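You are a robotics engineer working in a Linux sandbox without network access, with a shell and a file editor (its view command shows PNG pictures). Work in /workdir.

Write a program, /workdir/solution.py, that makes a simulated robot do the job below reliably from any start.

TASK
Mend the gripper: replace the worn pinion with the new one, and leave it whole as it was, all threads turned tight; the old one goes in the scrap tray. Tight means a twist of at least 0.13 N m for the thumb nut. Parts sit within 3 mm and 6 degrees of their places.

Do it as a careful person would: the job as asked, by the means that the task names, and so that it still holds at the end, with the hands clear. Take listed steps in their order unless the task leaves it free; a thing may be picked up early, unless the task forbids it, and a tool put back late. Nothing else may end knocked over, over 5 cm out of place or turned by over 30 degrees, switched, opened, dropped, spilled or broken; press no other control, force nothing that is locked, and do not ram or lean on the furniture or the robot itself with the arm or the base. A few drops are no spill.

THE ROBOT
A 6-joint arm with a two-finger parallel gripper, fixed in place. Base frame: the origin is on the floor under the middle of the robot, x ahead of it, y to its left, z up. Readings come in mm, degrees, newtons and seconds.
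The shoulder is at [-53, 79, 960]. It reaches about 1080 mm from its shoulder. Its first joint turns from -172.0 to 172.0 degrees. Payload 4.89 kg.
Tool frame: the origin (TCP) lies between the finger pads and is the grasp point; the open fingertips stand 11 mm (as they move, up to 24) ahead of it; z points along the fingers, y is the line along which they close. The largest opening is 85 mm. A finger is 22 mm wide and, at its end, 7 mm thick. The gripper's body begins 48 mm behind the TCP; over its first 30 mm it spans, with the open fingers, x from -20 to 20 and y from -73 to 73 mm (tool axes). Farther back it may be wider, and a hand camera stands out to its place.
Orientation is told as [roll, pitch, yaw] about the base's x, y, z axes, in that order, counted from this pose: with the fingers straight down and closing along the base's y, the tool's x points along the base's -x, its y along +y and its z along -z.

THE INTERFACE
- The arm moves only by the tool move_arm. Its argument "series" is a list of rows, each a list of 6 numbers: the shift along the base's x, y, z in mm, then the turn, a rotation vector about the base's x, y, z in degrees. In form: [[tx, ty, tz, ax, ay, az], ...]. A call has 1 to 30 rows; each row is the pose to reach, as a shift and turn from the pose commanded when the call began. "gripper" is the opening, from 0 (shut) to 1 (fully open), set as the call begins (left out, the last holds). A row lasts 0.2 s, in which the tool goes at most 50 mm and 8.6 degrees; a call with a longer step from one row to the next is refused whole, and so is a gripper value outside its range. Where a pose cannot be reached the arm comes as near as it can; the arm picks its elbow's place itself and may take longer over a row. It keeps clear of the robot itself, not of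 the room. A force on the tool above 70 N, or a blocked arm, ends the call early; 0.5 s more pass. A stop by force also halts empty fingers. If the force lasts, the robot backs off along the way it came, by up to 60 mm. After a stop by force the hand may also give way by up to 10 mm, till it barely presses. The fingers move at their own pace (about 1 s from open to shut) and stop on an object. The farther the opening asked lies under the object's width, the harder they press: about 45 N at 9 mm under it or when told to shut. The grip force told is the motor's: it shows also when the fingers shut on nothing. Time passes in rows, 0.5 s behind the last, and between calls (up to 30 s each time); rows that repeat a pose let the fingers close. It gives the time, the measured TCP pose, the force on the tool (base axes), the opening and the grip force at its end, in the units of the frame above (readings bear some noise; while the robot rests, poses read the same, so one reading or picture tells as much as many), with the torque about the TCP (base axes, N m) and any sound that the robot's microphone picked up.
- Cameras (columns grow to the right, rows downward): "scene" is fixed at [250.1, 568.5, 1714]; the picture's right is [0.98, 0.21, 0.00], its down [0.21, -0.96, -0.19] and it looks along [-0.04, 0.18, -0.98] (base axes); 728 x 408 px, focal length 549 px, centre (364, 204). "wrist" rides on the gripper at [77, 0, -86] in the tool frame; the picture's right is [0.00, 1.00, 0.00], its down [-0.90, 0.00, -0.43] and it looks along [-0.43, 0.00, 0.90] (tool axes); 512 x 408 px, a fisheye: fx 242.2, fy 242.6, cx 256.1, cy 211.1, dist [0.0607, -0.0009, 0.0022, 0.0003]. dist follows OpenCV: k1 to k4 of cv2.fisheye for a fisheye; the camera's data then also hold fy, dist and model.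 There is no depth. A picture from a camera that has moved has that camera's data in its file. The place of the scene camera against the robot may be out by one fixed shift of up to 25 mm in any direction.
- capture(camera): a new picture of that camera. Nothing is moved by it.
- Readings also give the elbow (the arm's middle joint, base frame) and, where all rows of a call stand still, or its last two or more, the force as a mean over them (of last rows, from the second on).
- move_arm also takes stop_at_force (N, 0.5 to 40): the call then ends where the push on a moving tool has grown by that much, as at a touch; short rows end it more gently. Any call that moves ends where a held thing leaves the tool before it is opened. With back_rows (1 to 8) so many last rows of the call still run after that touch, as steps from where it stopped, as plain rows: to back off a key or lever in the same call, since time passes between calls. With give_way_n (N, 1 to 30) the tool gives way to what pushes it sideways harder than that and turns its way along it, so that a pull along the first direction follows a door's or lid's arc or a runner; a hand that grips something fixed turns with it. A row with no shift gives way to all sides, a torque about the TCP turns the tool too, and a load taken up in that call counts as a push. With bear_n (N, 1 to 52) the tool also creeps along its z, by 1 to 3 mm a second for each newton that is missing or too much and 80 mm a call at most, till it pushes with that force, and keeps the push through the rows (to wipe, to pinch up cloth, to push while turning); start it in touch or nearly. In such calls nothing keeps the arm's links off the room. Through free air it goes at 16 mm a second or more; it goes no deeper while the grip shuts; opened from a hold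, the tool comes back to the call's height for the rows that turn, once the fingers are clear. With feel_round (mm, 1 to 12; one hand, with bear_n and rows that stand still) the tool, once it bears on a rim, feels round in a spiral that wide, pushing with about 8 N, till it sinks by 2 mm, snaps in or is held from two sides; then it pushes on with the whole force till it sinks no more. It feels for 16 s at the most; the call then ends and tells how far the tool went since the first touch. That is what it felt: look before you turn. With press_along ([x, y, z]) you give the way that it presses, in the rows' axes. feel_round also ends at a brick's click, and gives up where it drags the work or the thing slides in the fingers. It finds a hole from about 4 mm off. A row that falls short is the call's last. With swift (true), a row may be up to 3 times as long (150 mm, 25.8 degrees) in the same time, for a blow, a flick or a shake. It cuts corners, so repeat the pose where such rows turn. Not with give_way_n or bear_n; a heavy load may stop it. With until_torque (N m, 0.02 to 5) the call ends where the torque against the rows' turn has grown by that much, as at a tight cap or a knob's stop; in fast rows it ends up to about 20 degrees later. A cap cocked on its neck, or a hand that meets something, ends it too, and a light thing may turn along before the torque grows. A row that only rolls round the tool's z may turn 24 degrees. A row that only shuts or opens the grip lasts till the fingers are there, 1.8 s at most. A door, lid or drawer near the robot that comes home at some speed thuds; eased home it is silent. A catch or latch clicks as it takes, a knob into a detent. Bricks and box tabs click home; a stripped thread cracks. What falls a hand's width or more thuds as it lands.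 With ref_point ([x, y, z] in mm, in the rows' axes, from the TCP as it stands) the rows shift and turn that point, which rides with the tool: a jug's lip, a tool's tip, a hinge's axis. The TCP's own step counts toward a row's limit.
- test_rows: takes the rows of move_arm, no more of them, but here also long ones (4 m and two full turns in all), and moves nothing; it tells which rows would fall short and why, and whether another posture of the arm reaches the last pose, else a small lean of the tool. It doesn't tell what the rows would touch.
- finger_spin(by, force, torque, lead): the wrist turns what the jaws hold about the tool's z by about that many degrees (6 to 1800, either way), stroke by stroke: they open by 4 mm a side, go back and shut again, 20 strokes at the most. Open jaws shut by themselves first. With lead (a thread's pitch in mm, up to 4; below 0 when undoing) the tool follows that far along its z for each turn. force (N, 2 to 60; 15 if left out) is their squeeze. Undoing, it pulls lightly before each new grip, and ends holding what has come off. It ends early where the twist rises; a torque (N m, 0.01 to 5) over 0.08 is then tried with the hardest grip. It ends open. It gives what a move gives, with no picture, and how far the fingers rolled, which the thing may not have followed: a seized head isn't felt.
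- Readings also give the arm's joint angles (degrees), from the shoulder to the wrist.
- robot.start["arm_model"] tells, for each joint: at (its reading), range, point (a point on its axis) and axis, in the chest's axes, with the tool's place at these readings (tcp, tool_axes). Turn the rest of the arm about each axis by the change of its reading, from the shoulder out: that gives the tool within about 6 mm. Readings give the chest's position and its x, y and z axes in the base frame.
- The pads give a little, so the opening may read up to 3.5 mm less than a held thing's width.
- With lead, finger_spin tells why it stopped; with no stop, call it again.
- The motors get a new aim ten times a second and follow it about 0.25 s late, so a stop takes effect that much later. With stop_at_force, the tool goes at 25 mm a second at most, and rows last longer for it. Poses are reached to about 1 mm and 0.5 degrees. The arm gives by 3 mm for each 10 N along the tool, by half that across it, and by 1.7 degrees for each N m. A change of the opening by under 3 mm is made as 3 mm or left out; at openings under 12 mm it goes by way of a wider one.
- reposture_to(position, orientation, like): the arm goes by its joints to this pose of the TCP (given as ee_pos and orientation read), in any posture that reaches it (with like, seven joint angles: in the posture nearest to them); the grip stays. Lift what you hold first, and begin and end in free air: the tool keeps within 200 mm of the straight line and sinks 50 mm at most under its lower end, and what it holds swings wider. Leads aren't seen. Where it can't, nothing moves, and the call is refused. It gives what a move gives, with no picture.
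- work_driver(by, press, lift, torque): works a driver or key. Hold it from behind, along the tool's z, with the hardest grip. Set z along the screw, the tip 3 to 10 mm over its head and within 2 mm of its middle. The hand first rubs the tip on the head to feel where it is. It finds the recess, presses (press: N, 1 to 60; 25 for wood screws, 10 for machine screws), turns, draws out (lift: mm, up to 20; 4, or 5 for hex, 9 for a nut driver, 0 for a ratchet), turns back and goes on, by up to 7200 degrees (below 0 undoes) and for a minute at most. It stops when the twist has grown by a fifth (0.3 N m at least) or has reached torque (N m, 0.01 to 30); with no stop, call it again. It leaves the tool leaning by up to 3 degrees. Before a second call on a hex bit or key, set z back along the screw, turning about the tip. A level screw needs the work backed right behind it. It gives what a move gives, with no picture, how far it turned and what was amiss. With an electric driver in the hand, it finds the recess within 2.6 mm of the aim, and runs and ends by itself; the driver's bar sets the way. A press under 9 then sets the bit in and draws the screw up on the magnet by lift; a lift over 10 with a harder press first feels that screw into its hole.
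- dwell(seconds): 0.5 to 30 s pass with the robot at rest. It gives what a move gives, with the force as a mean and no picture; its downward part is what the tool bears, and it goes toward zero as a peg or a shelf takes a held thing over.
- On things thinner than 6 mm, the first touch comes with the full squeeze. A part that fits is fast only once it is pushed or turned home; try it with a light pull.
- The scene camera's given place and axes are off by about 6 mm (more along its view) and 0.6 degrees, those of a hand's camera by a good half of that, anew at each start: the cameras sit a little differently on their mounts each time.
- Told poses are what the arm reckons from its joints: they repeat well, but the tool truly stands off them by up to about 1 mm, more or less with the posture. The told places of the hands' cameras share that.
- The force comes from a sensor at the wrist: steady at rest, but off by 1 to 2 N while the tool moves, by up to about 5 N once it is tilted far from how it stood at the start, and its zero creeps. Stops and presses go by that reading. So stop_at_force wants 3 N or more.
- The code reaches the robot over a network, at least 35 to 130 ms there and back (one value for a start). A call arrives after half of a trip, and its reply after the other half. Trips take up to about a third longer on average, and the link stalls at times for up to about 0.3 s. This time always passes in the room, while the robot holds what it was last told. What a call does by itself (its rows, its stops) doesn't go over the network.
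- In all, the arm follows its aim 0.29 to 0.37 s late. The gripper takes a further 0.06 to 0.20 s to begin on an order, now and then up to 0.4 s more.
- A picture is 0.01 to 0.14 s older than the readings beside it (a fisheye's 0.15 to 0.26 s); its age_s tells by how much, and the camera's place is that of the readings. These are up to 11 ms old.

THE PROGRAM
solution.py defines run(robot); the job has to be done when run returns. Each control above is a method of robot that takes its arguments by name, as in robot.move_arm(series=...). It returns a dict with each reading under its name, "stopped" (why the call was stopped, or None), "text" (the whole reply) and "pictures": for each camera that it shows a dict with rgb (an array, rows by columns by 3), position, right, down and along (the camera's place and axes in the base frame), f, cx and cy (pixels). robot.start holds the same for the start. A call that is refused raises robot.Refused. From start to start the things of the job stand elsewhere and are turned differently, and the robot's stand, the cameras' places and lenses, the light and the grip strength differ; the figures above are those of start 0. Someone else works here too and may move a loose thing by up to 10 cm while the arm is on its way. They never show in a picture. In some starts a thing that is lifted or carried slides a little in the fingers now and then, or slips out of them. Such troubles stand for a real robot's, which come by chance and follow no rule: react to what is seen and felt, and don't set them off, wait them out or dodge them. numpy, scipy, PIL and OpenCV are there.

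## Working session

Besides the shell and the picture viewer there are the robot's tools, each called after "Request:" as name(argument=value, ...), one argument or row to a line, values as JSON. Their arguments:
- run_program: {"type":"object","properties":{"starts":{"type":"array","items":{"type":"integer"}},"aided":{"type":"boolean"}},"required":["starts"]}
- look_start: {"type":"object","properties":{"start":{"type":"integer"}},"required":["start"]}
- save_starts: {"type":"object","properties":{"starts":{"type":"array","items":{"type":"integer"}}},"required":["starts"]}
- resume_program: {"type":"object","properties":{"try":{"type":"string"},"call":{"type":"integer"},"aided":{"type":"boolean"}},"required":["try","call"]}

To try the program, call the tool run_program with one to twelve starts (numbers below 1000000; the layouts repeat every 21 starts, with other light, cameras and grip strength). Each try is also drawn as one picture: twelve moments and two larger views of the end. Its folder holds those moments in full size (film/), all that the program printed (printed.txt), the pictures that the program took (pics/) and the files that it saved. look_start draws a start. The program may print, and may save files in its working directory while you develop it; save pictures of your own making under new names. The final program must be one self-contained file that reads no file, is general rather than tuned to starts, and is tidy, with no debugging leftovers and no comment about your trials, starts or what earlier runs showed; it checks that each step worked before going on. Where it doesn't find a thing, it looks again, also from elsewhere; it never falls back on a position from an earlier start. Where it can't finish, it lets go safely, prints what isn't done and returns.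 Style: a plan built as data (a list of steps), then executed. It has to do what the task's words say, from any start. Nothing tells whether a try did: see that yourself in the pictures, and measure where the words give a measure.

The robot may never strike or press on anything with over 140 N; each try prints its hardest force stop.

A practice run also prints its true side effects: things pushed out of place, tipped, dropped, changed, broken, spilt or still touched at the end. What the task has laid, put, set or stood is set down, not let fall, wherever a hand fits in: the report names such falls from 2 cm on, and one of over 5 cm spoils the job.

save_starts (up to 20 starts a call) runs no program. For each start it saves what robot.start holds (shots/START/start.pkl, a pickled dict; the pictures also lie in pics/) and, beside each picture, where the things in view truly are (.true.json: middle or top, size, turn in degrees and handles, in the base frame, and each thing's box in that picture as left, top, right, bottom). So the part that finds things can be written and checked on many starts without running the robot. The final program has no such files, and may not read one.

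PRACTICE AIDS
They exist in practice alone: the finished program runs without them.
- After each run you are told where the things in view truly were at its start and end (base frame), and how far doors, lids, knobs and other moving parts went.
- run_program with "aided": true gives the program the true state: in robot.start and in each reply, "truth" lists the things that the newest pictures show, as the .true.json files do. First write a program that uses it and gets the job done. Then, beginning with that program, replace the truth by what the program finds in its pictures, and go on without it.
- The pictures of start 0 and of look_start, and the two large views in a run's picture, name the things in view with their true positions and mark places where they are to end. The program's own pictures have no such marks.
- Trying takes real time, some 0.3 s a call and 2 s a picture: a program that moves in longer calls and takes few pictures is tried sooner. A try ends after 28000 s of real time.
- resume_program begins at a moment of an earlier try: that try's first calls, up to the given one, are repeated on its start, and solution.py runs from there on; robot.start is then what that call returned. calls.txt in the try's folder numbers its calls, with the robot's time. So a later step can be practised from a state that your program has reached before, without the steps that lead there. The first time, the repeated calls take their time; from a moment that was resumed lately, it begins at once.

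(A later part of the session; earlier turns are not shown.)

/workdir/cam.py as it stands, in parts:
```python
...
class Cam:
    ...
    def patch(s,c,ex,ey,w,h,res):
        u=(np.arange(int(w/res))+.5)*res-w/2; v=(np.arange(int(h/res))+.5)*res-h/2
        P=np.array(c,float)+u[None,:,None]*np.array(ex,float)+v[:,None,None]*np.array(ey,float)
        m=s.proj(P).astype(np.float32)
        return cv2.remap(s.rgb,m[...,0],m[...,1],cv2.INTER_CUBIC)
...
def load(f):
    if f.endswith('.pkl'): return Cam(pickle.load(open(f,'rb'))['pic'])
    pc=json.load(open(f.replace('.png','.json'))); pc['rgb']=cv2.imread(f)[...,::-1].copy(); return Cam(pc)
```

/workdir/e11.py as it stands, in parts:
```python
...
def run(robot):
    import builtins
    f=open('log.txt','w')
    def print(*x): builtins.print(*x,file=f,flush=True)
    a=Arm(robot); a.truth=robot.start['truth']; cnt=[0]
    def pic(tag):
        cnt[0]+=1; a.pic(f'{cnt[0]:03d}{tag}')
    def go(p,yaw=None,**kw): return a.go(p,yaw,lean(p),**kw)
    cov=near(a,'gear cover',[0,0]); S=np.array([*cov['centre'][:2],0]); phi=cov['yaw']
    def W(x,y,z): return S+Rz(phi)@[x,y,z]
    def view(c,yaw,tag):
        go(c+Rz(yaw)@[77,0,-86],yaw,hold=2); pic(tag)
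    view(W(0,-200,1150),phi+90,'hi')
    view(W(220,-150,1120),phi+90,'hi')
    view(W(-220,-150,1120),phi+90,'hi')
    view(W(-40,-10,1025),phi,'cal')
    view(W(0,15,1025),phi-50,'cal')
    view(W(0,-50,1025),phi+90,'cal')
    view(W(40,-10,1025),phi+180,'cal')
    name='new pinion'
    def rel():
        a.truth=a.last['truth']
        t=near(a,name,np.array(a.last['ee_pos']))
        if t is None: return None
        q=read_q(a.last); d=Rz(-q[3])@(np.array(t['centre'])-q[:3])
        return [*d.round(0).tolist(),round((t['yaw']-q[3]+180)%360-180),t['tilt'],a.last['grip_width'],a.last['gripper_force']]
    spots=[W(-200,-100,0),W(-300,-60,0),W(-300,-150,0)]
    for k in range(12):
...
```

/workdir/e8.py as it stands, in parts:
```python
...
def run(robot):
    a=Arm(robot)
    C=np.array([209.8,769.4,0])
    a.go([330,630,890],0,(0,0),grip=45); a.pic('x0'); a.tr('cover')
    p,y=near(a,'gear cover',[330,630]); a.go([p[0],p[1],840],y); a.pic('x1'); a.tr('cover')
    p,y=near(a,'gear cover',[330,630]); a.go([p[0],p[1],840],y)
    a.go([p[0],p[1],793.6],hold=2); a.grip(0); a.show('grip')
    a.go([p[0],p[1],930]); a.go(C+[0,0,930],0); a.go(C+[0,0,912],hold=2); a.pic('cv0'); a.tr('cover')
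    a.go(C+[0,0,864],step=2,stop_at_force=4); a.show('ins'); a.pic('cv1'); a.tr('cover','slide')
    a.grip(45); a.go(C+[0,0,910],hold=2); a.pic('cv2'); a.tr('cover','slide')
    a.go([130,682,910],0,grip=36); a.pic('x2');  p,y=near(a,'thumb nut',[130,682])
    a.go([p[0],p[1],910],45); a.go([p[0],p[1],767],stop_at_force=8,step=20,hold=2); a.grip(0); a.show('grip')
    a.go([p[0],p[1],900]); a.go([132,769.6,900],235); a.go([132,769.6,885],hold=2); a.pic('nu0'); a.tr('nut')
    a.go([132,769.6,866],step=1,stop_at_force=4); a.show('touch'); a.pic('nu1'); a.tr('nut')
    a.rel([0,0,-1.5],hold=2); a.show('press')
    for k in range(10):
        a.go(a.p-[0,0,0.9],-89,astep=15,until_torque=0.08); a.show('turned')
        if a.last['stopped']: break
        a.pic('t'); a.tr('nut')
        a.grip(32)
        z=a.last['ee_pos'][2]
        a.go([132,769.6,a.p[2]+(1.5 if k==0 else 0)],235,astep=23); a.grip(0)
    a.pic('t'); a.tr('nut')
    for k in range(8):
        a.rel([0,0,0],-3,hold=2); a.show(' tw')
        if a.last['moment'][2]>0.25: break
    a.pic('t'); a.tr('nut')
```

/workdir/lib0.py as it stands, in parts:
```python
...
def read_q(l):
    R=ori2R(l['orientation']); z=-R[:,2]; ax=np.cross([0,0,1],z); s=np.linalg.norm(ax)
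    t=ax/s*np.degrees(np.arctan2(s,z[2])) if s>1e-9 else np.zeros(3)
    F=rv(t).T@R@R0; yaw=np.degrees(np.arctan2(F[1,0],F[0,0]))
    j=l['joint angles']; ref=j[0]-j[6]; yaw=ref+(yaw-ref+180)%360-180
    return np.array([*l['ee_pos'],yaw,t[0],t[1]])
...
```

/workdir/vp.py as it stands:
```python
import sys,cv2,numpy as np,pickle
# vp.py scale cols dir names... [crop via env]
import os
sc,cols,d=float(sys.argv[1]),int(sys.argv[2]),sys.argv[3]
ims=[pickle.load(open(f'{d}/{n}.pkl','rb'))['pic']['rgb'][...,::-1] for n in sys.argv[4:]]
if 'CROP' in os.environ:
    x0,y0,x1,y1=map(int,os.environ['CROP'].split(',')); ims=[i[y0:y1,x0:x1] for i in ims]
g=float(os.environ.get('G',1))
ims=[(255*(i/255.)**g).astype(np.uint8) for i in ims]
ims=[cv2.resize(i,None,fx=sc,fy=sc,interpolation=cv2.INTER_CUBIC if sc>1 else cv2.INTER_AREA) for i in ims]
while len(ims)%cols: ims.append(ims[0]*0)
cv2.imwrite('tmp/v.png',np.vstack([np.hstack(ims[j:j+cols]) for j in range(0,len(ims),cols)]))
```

View /workdir/tmp/a.png

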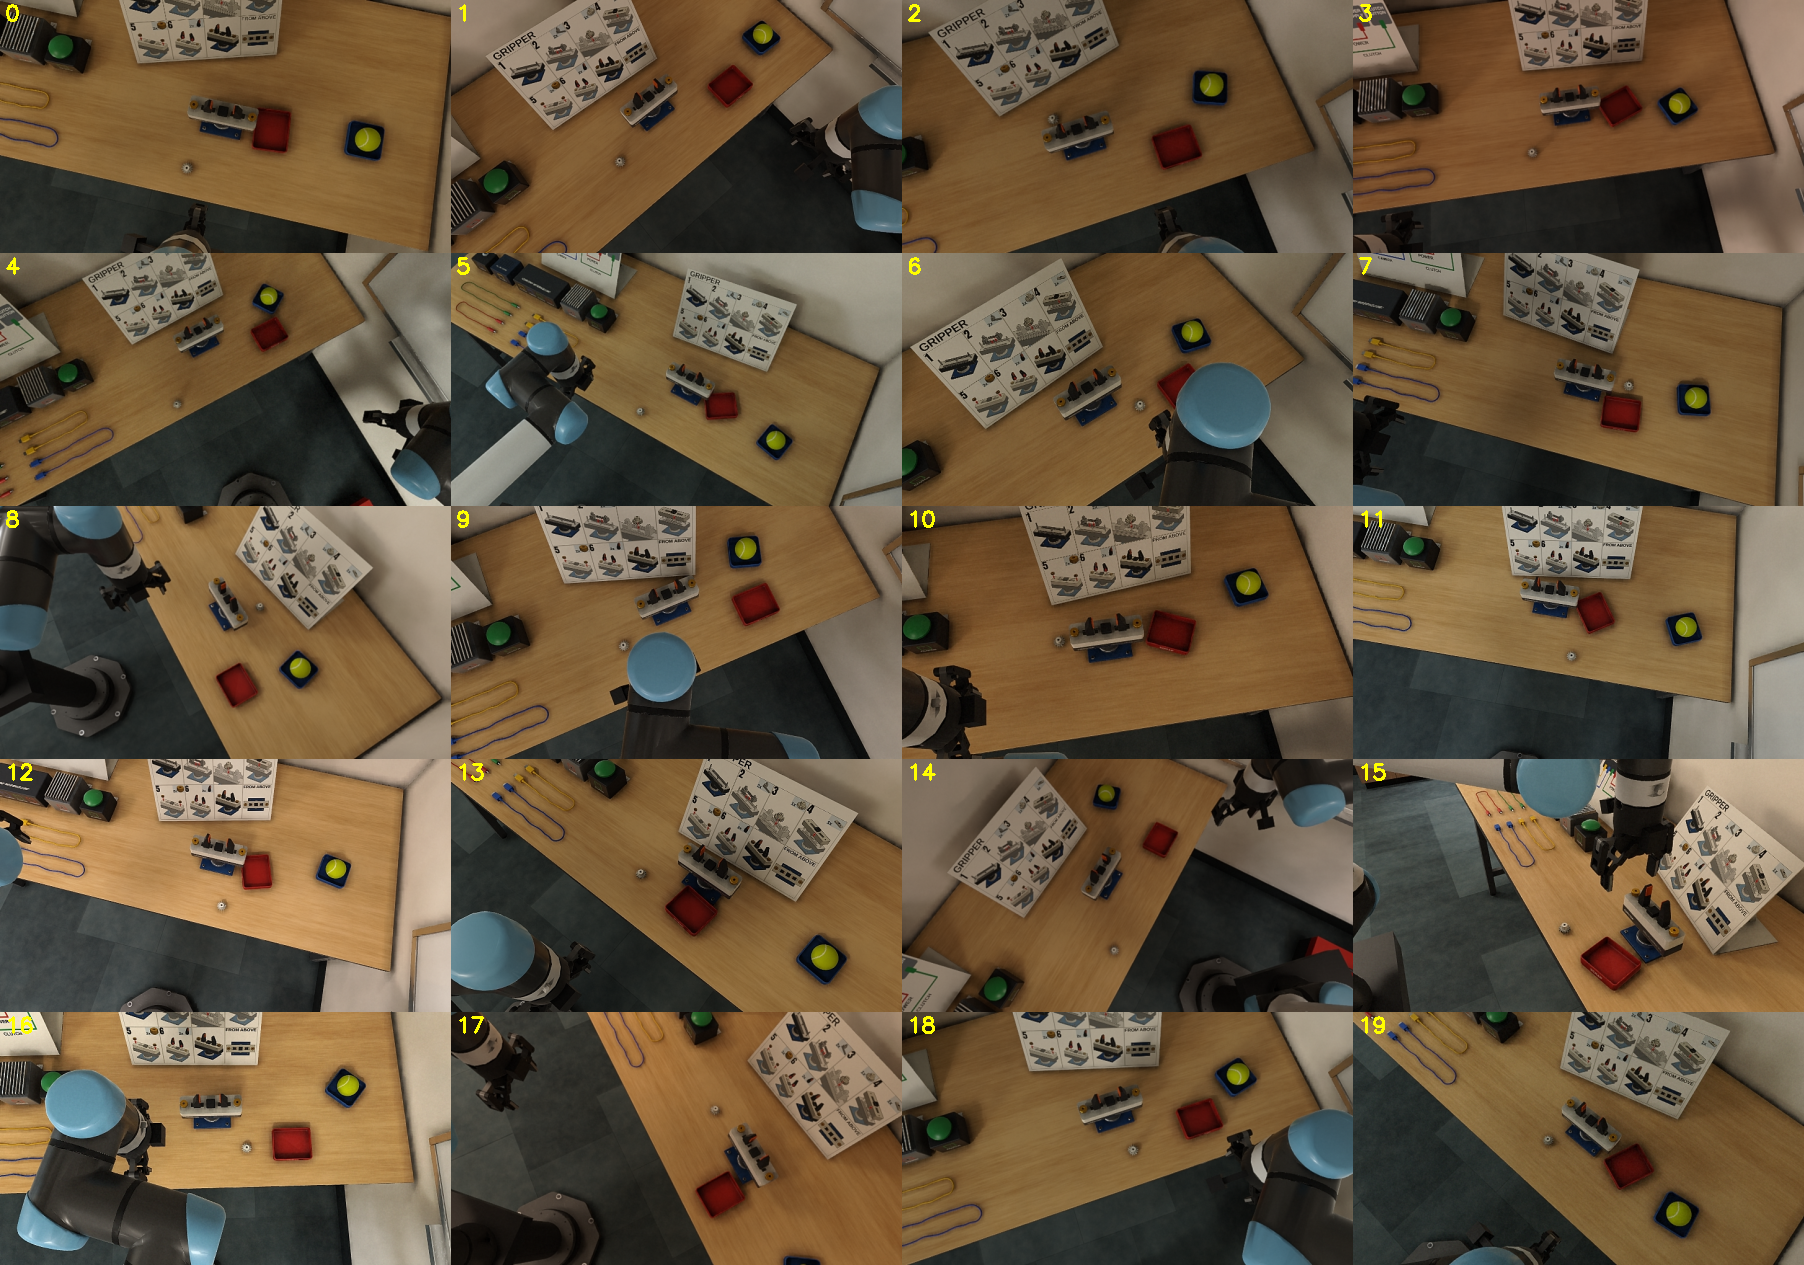

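View /workdir/tmp/v.png

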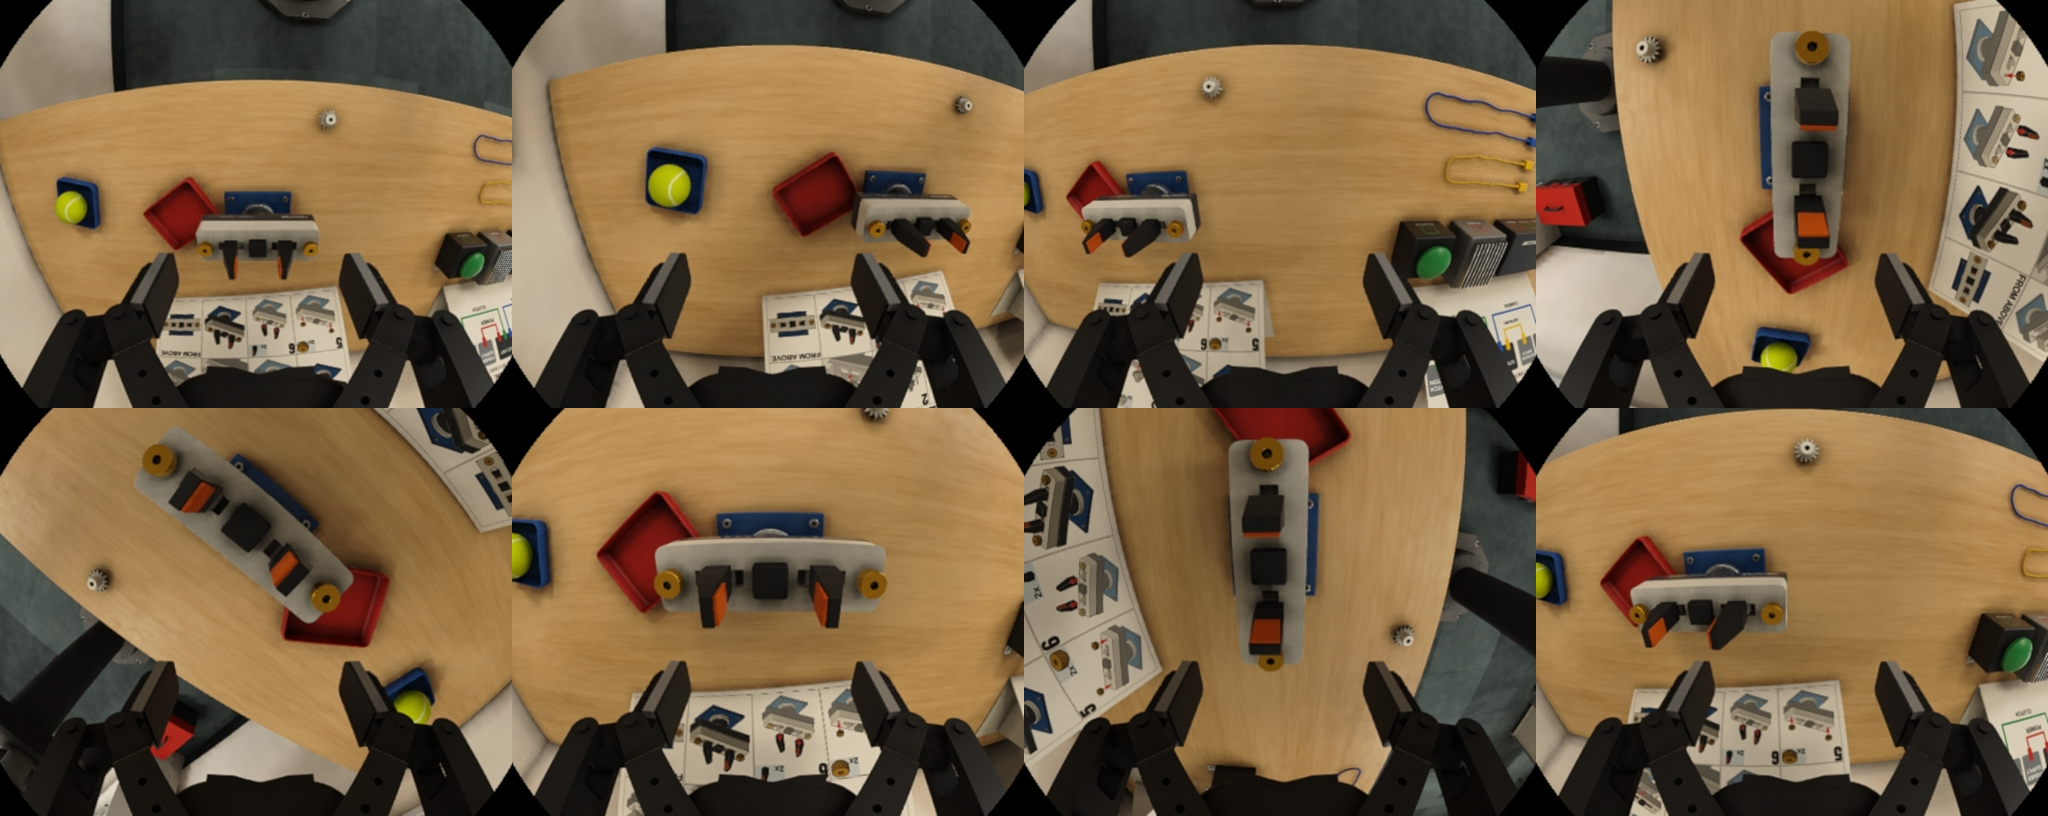

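```bash
cd /workdir && python3 vp.py 1 4 runs/009_start0 c0 c1 c2 c3 in0 in90 in180 ab0 ab90 ab180 p1 nl; cp tmp/v.png tmp/a.png; ls runs/005_start0 runs/010_start0 runs/011_start0 runs/012_start0 | tr '\n' ' '; python3 vp.py 1 4 runs/005_start0 f0 f0a f0b f0c f1a f1b f1c n0 n1 n2
```

```text
runs/005_start0: calls.txt f0.pkl f0a.pkl f0b.pkl f0c.pkl f1a.pkl f1b.pkl f1c.pkl film film.png n0.pkl n1.pkl n2.pkl pics printed.txt solution.py  runs/010_start0: calls.txt cv0.pkl cv1.pkl cv2.pkl empty0.pkl empty90.pkl film film.png np0.pkl np1.pkl np2.pkl np3.pkl np4.pkl np5.pkl np6.pkl np7.pkl nu0.pkl nu1.pkl pics printed.txt solution.py w0.pkl w1.pkl w2.pkl  runs/011_start0: calls.txt cv0.pkl cv1.pkl cv2.pkl film film.png nu0.pkl nu1.pkl pics printed.txt solution.py t.pkl x0.pkl x1.pkl x2.pkl  runs/012_start0: calls.txt film film.png g0.pkl g1.pkl g2.pkl g3.pkl g4.pkl g5.pkl pics printed.txt solution.py t.pkl 
```

View /workdir/tmp/a.png

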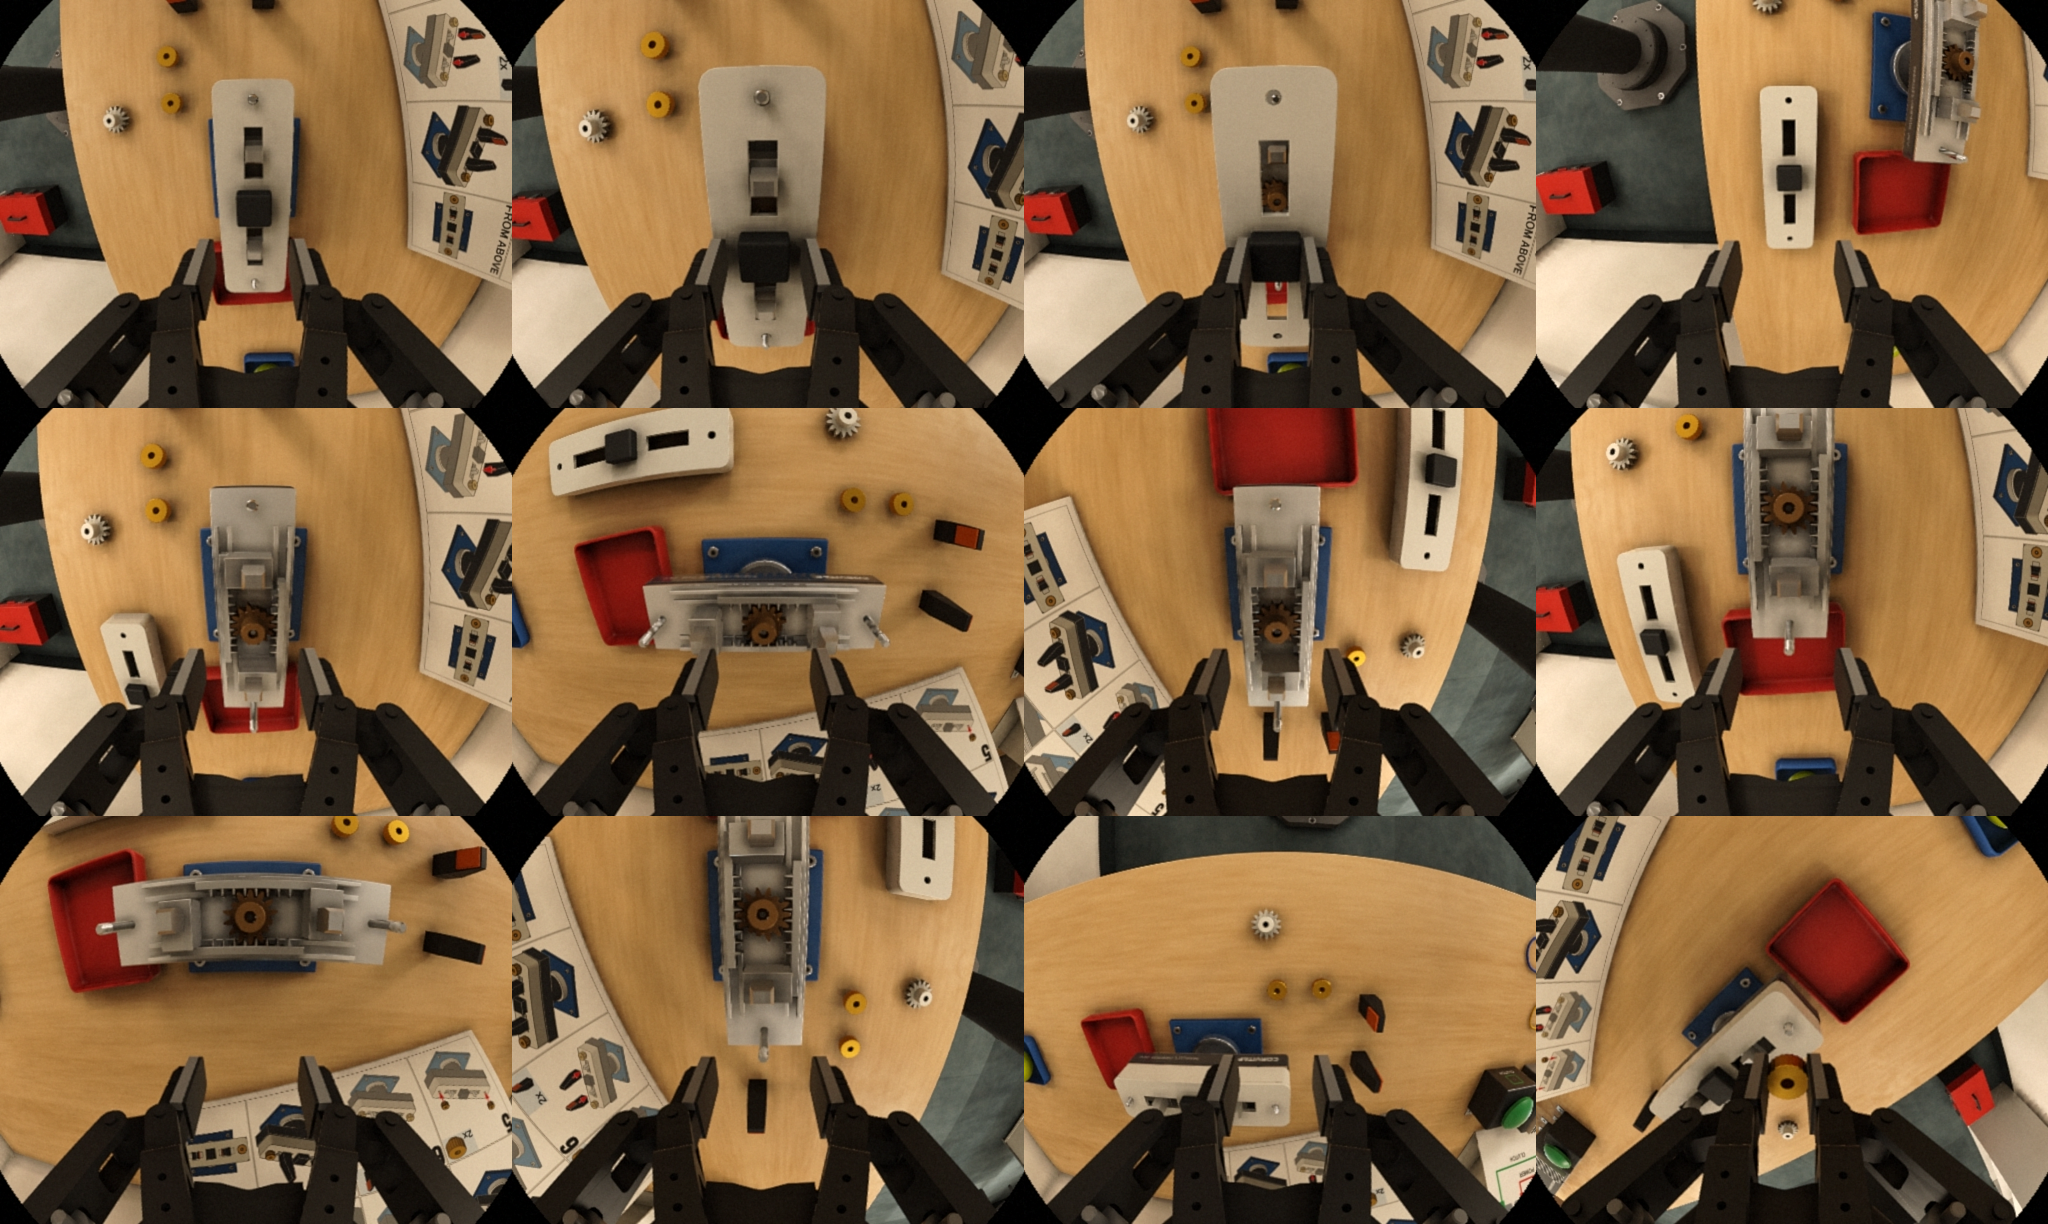

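View /workdir/tmp/v.png

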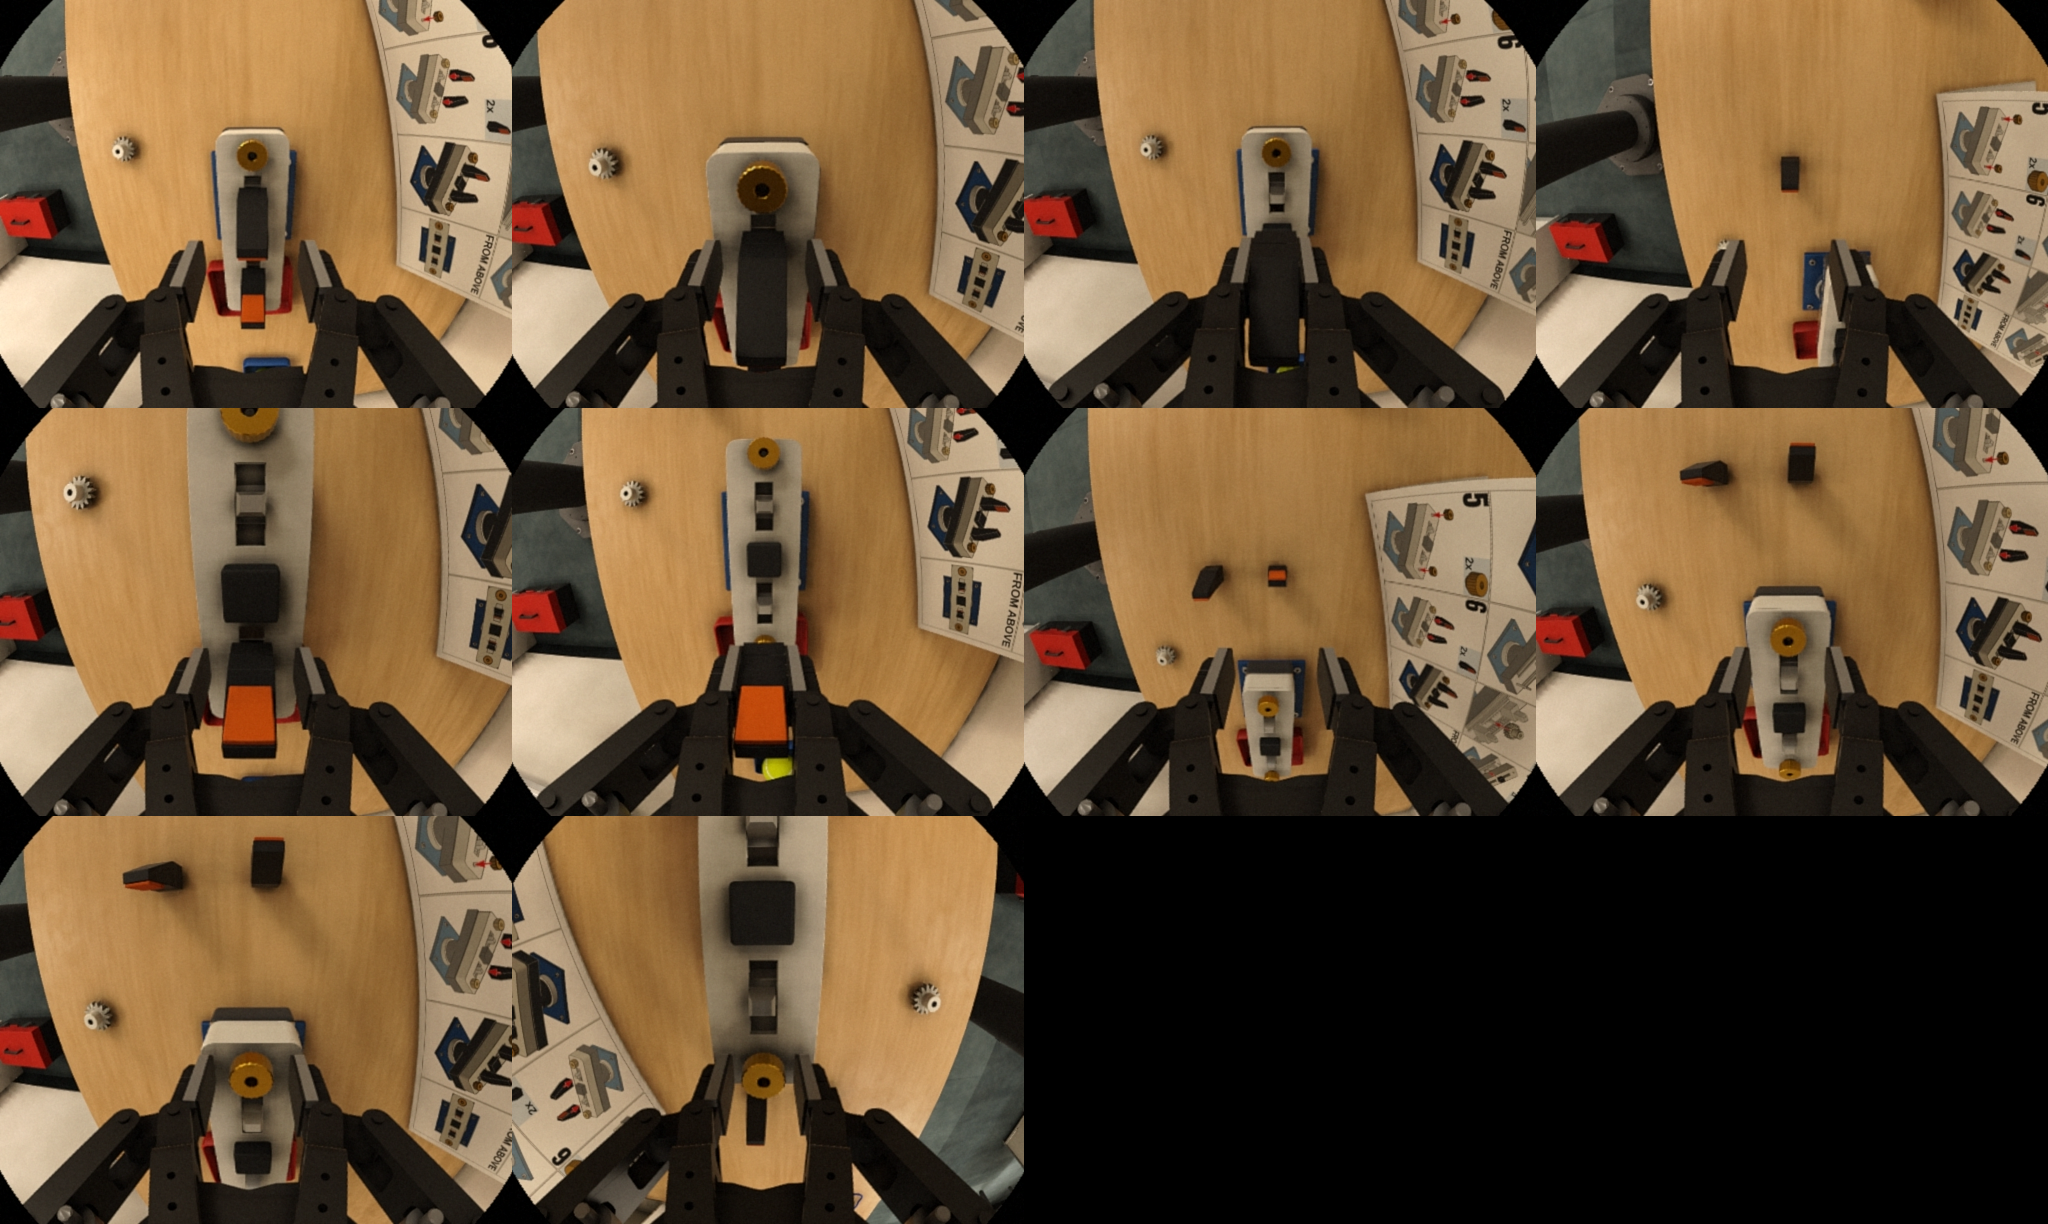

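```bash
cd /workdir && cat > tmp/m1.py <<'E'
import sys; sys.path.insert(0,'.')
from cam import *
import pickle,json
def grid(im,w,h,res,step=10):
    im=im.copy()
    for x in np.arange(-100,101,step):
        u=int(round((x+w/2)/res-.5)); 
        if 0<=u<im.shape[1]: im[::6,u]=(0,255,255) if x else (255,0,255)
        v=int(round((x+h/2)/res-.5))
        if 0<=v<im.shape[0]: im[v,::6]=(0,255,255) if x else (255,0,255)
    return im
out=[]
for f,z,c in (('runs/009_start0/c1.pkl',843,(210,770)),('runs/005_start0/f1a.pkl',856,(210,770)),('runs/009_start0/ab90.pkl',824,(210,770))):
    cam=load(f); cam.o=cam.o+np.array([-1.6,-2.9,0])*1 if 'ab90' not in f else cam.o+np.array([2.9,-1.6,0])
    p=cam.patch([*c,z],[1,0,0],[0,-1,0],200,66,.125)
    out.append(grid(p,200,66,.125)[...,::-1])
cv2.imwrite('tmp/v.png',np.vstack(out))
for i in range(20):
    s=pickle.load(open(f'shots/{i}/start.pkl','rb')); t=json.load(open(f'shots/{i}/pics/000_scene.true.json'))['things']
    g=lambda n:[x for x in t if x['name']==n]
    c=g('gear cover')[0]; S=np.array(c['centre'][:2]); a=np.radians(c['yaw']); R=np.array([[np.cos(a),np.sin(a)],[-np.sin(a),np.cos(a)]])
    rn=[round(float(np.hypot(n['centre'][0]-60,n['centre'][1]))) for n in g('thumb nut')]
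    print(i,np.round(s['ee_pos']),round(s['joint angles'][6]),s['chest position'],S,c['yaw'],rn,'pin',[(R@(np.array(p['centre'][:2])-S)).round() for p in g('new pinion')],'tray',[(R@(np.array(p['top'][:2])-S)).round() for p in g('scrap tray')])
print(s['arm_model'])
E
python3 tmp/m1.py
```

```text
0 [ 224.  469. 1092.] 55 [0.2, 0.0, 960.0] [210. 770.] 0.0 [773, 803] pin [array([ -69., -161.])] tray [array([143.,  -4.])]Traceback (most recent call last):
  File "/workdir/tmp/m1.py", line 23, in <module>
    print(i,np.round(s['ee_pos']),round(s['joint angles'][6]),s['chest position'],S,c['yaw'],rn,'pin',[(R@(np.array(p['centre'][:2])-S)).round() for p in g('new pinion')],'tray',[(R@(np.array(p['top'][:2])-S)).round() for p in g('scrap tray')])
                                                                                                                                                                                                ~^^^^^^^
KeyError: 'top'
```

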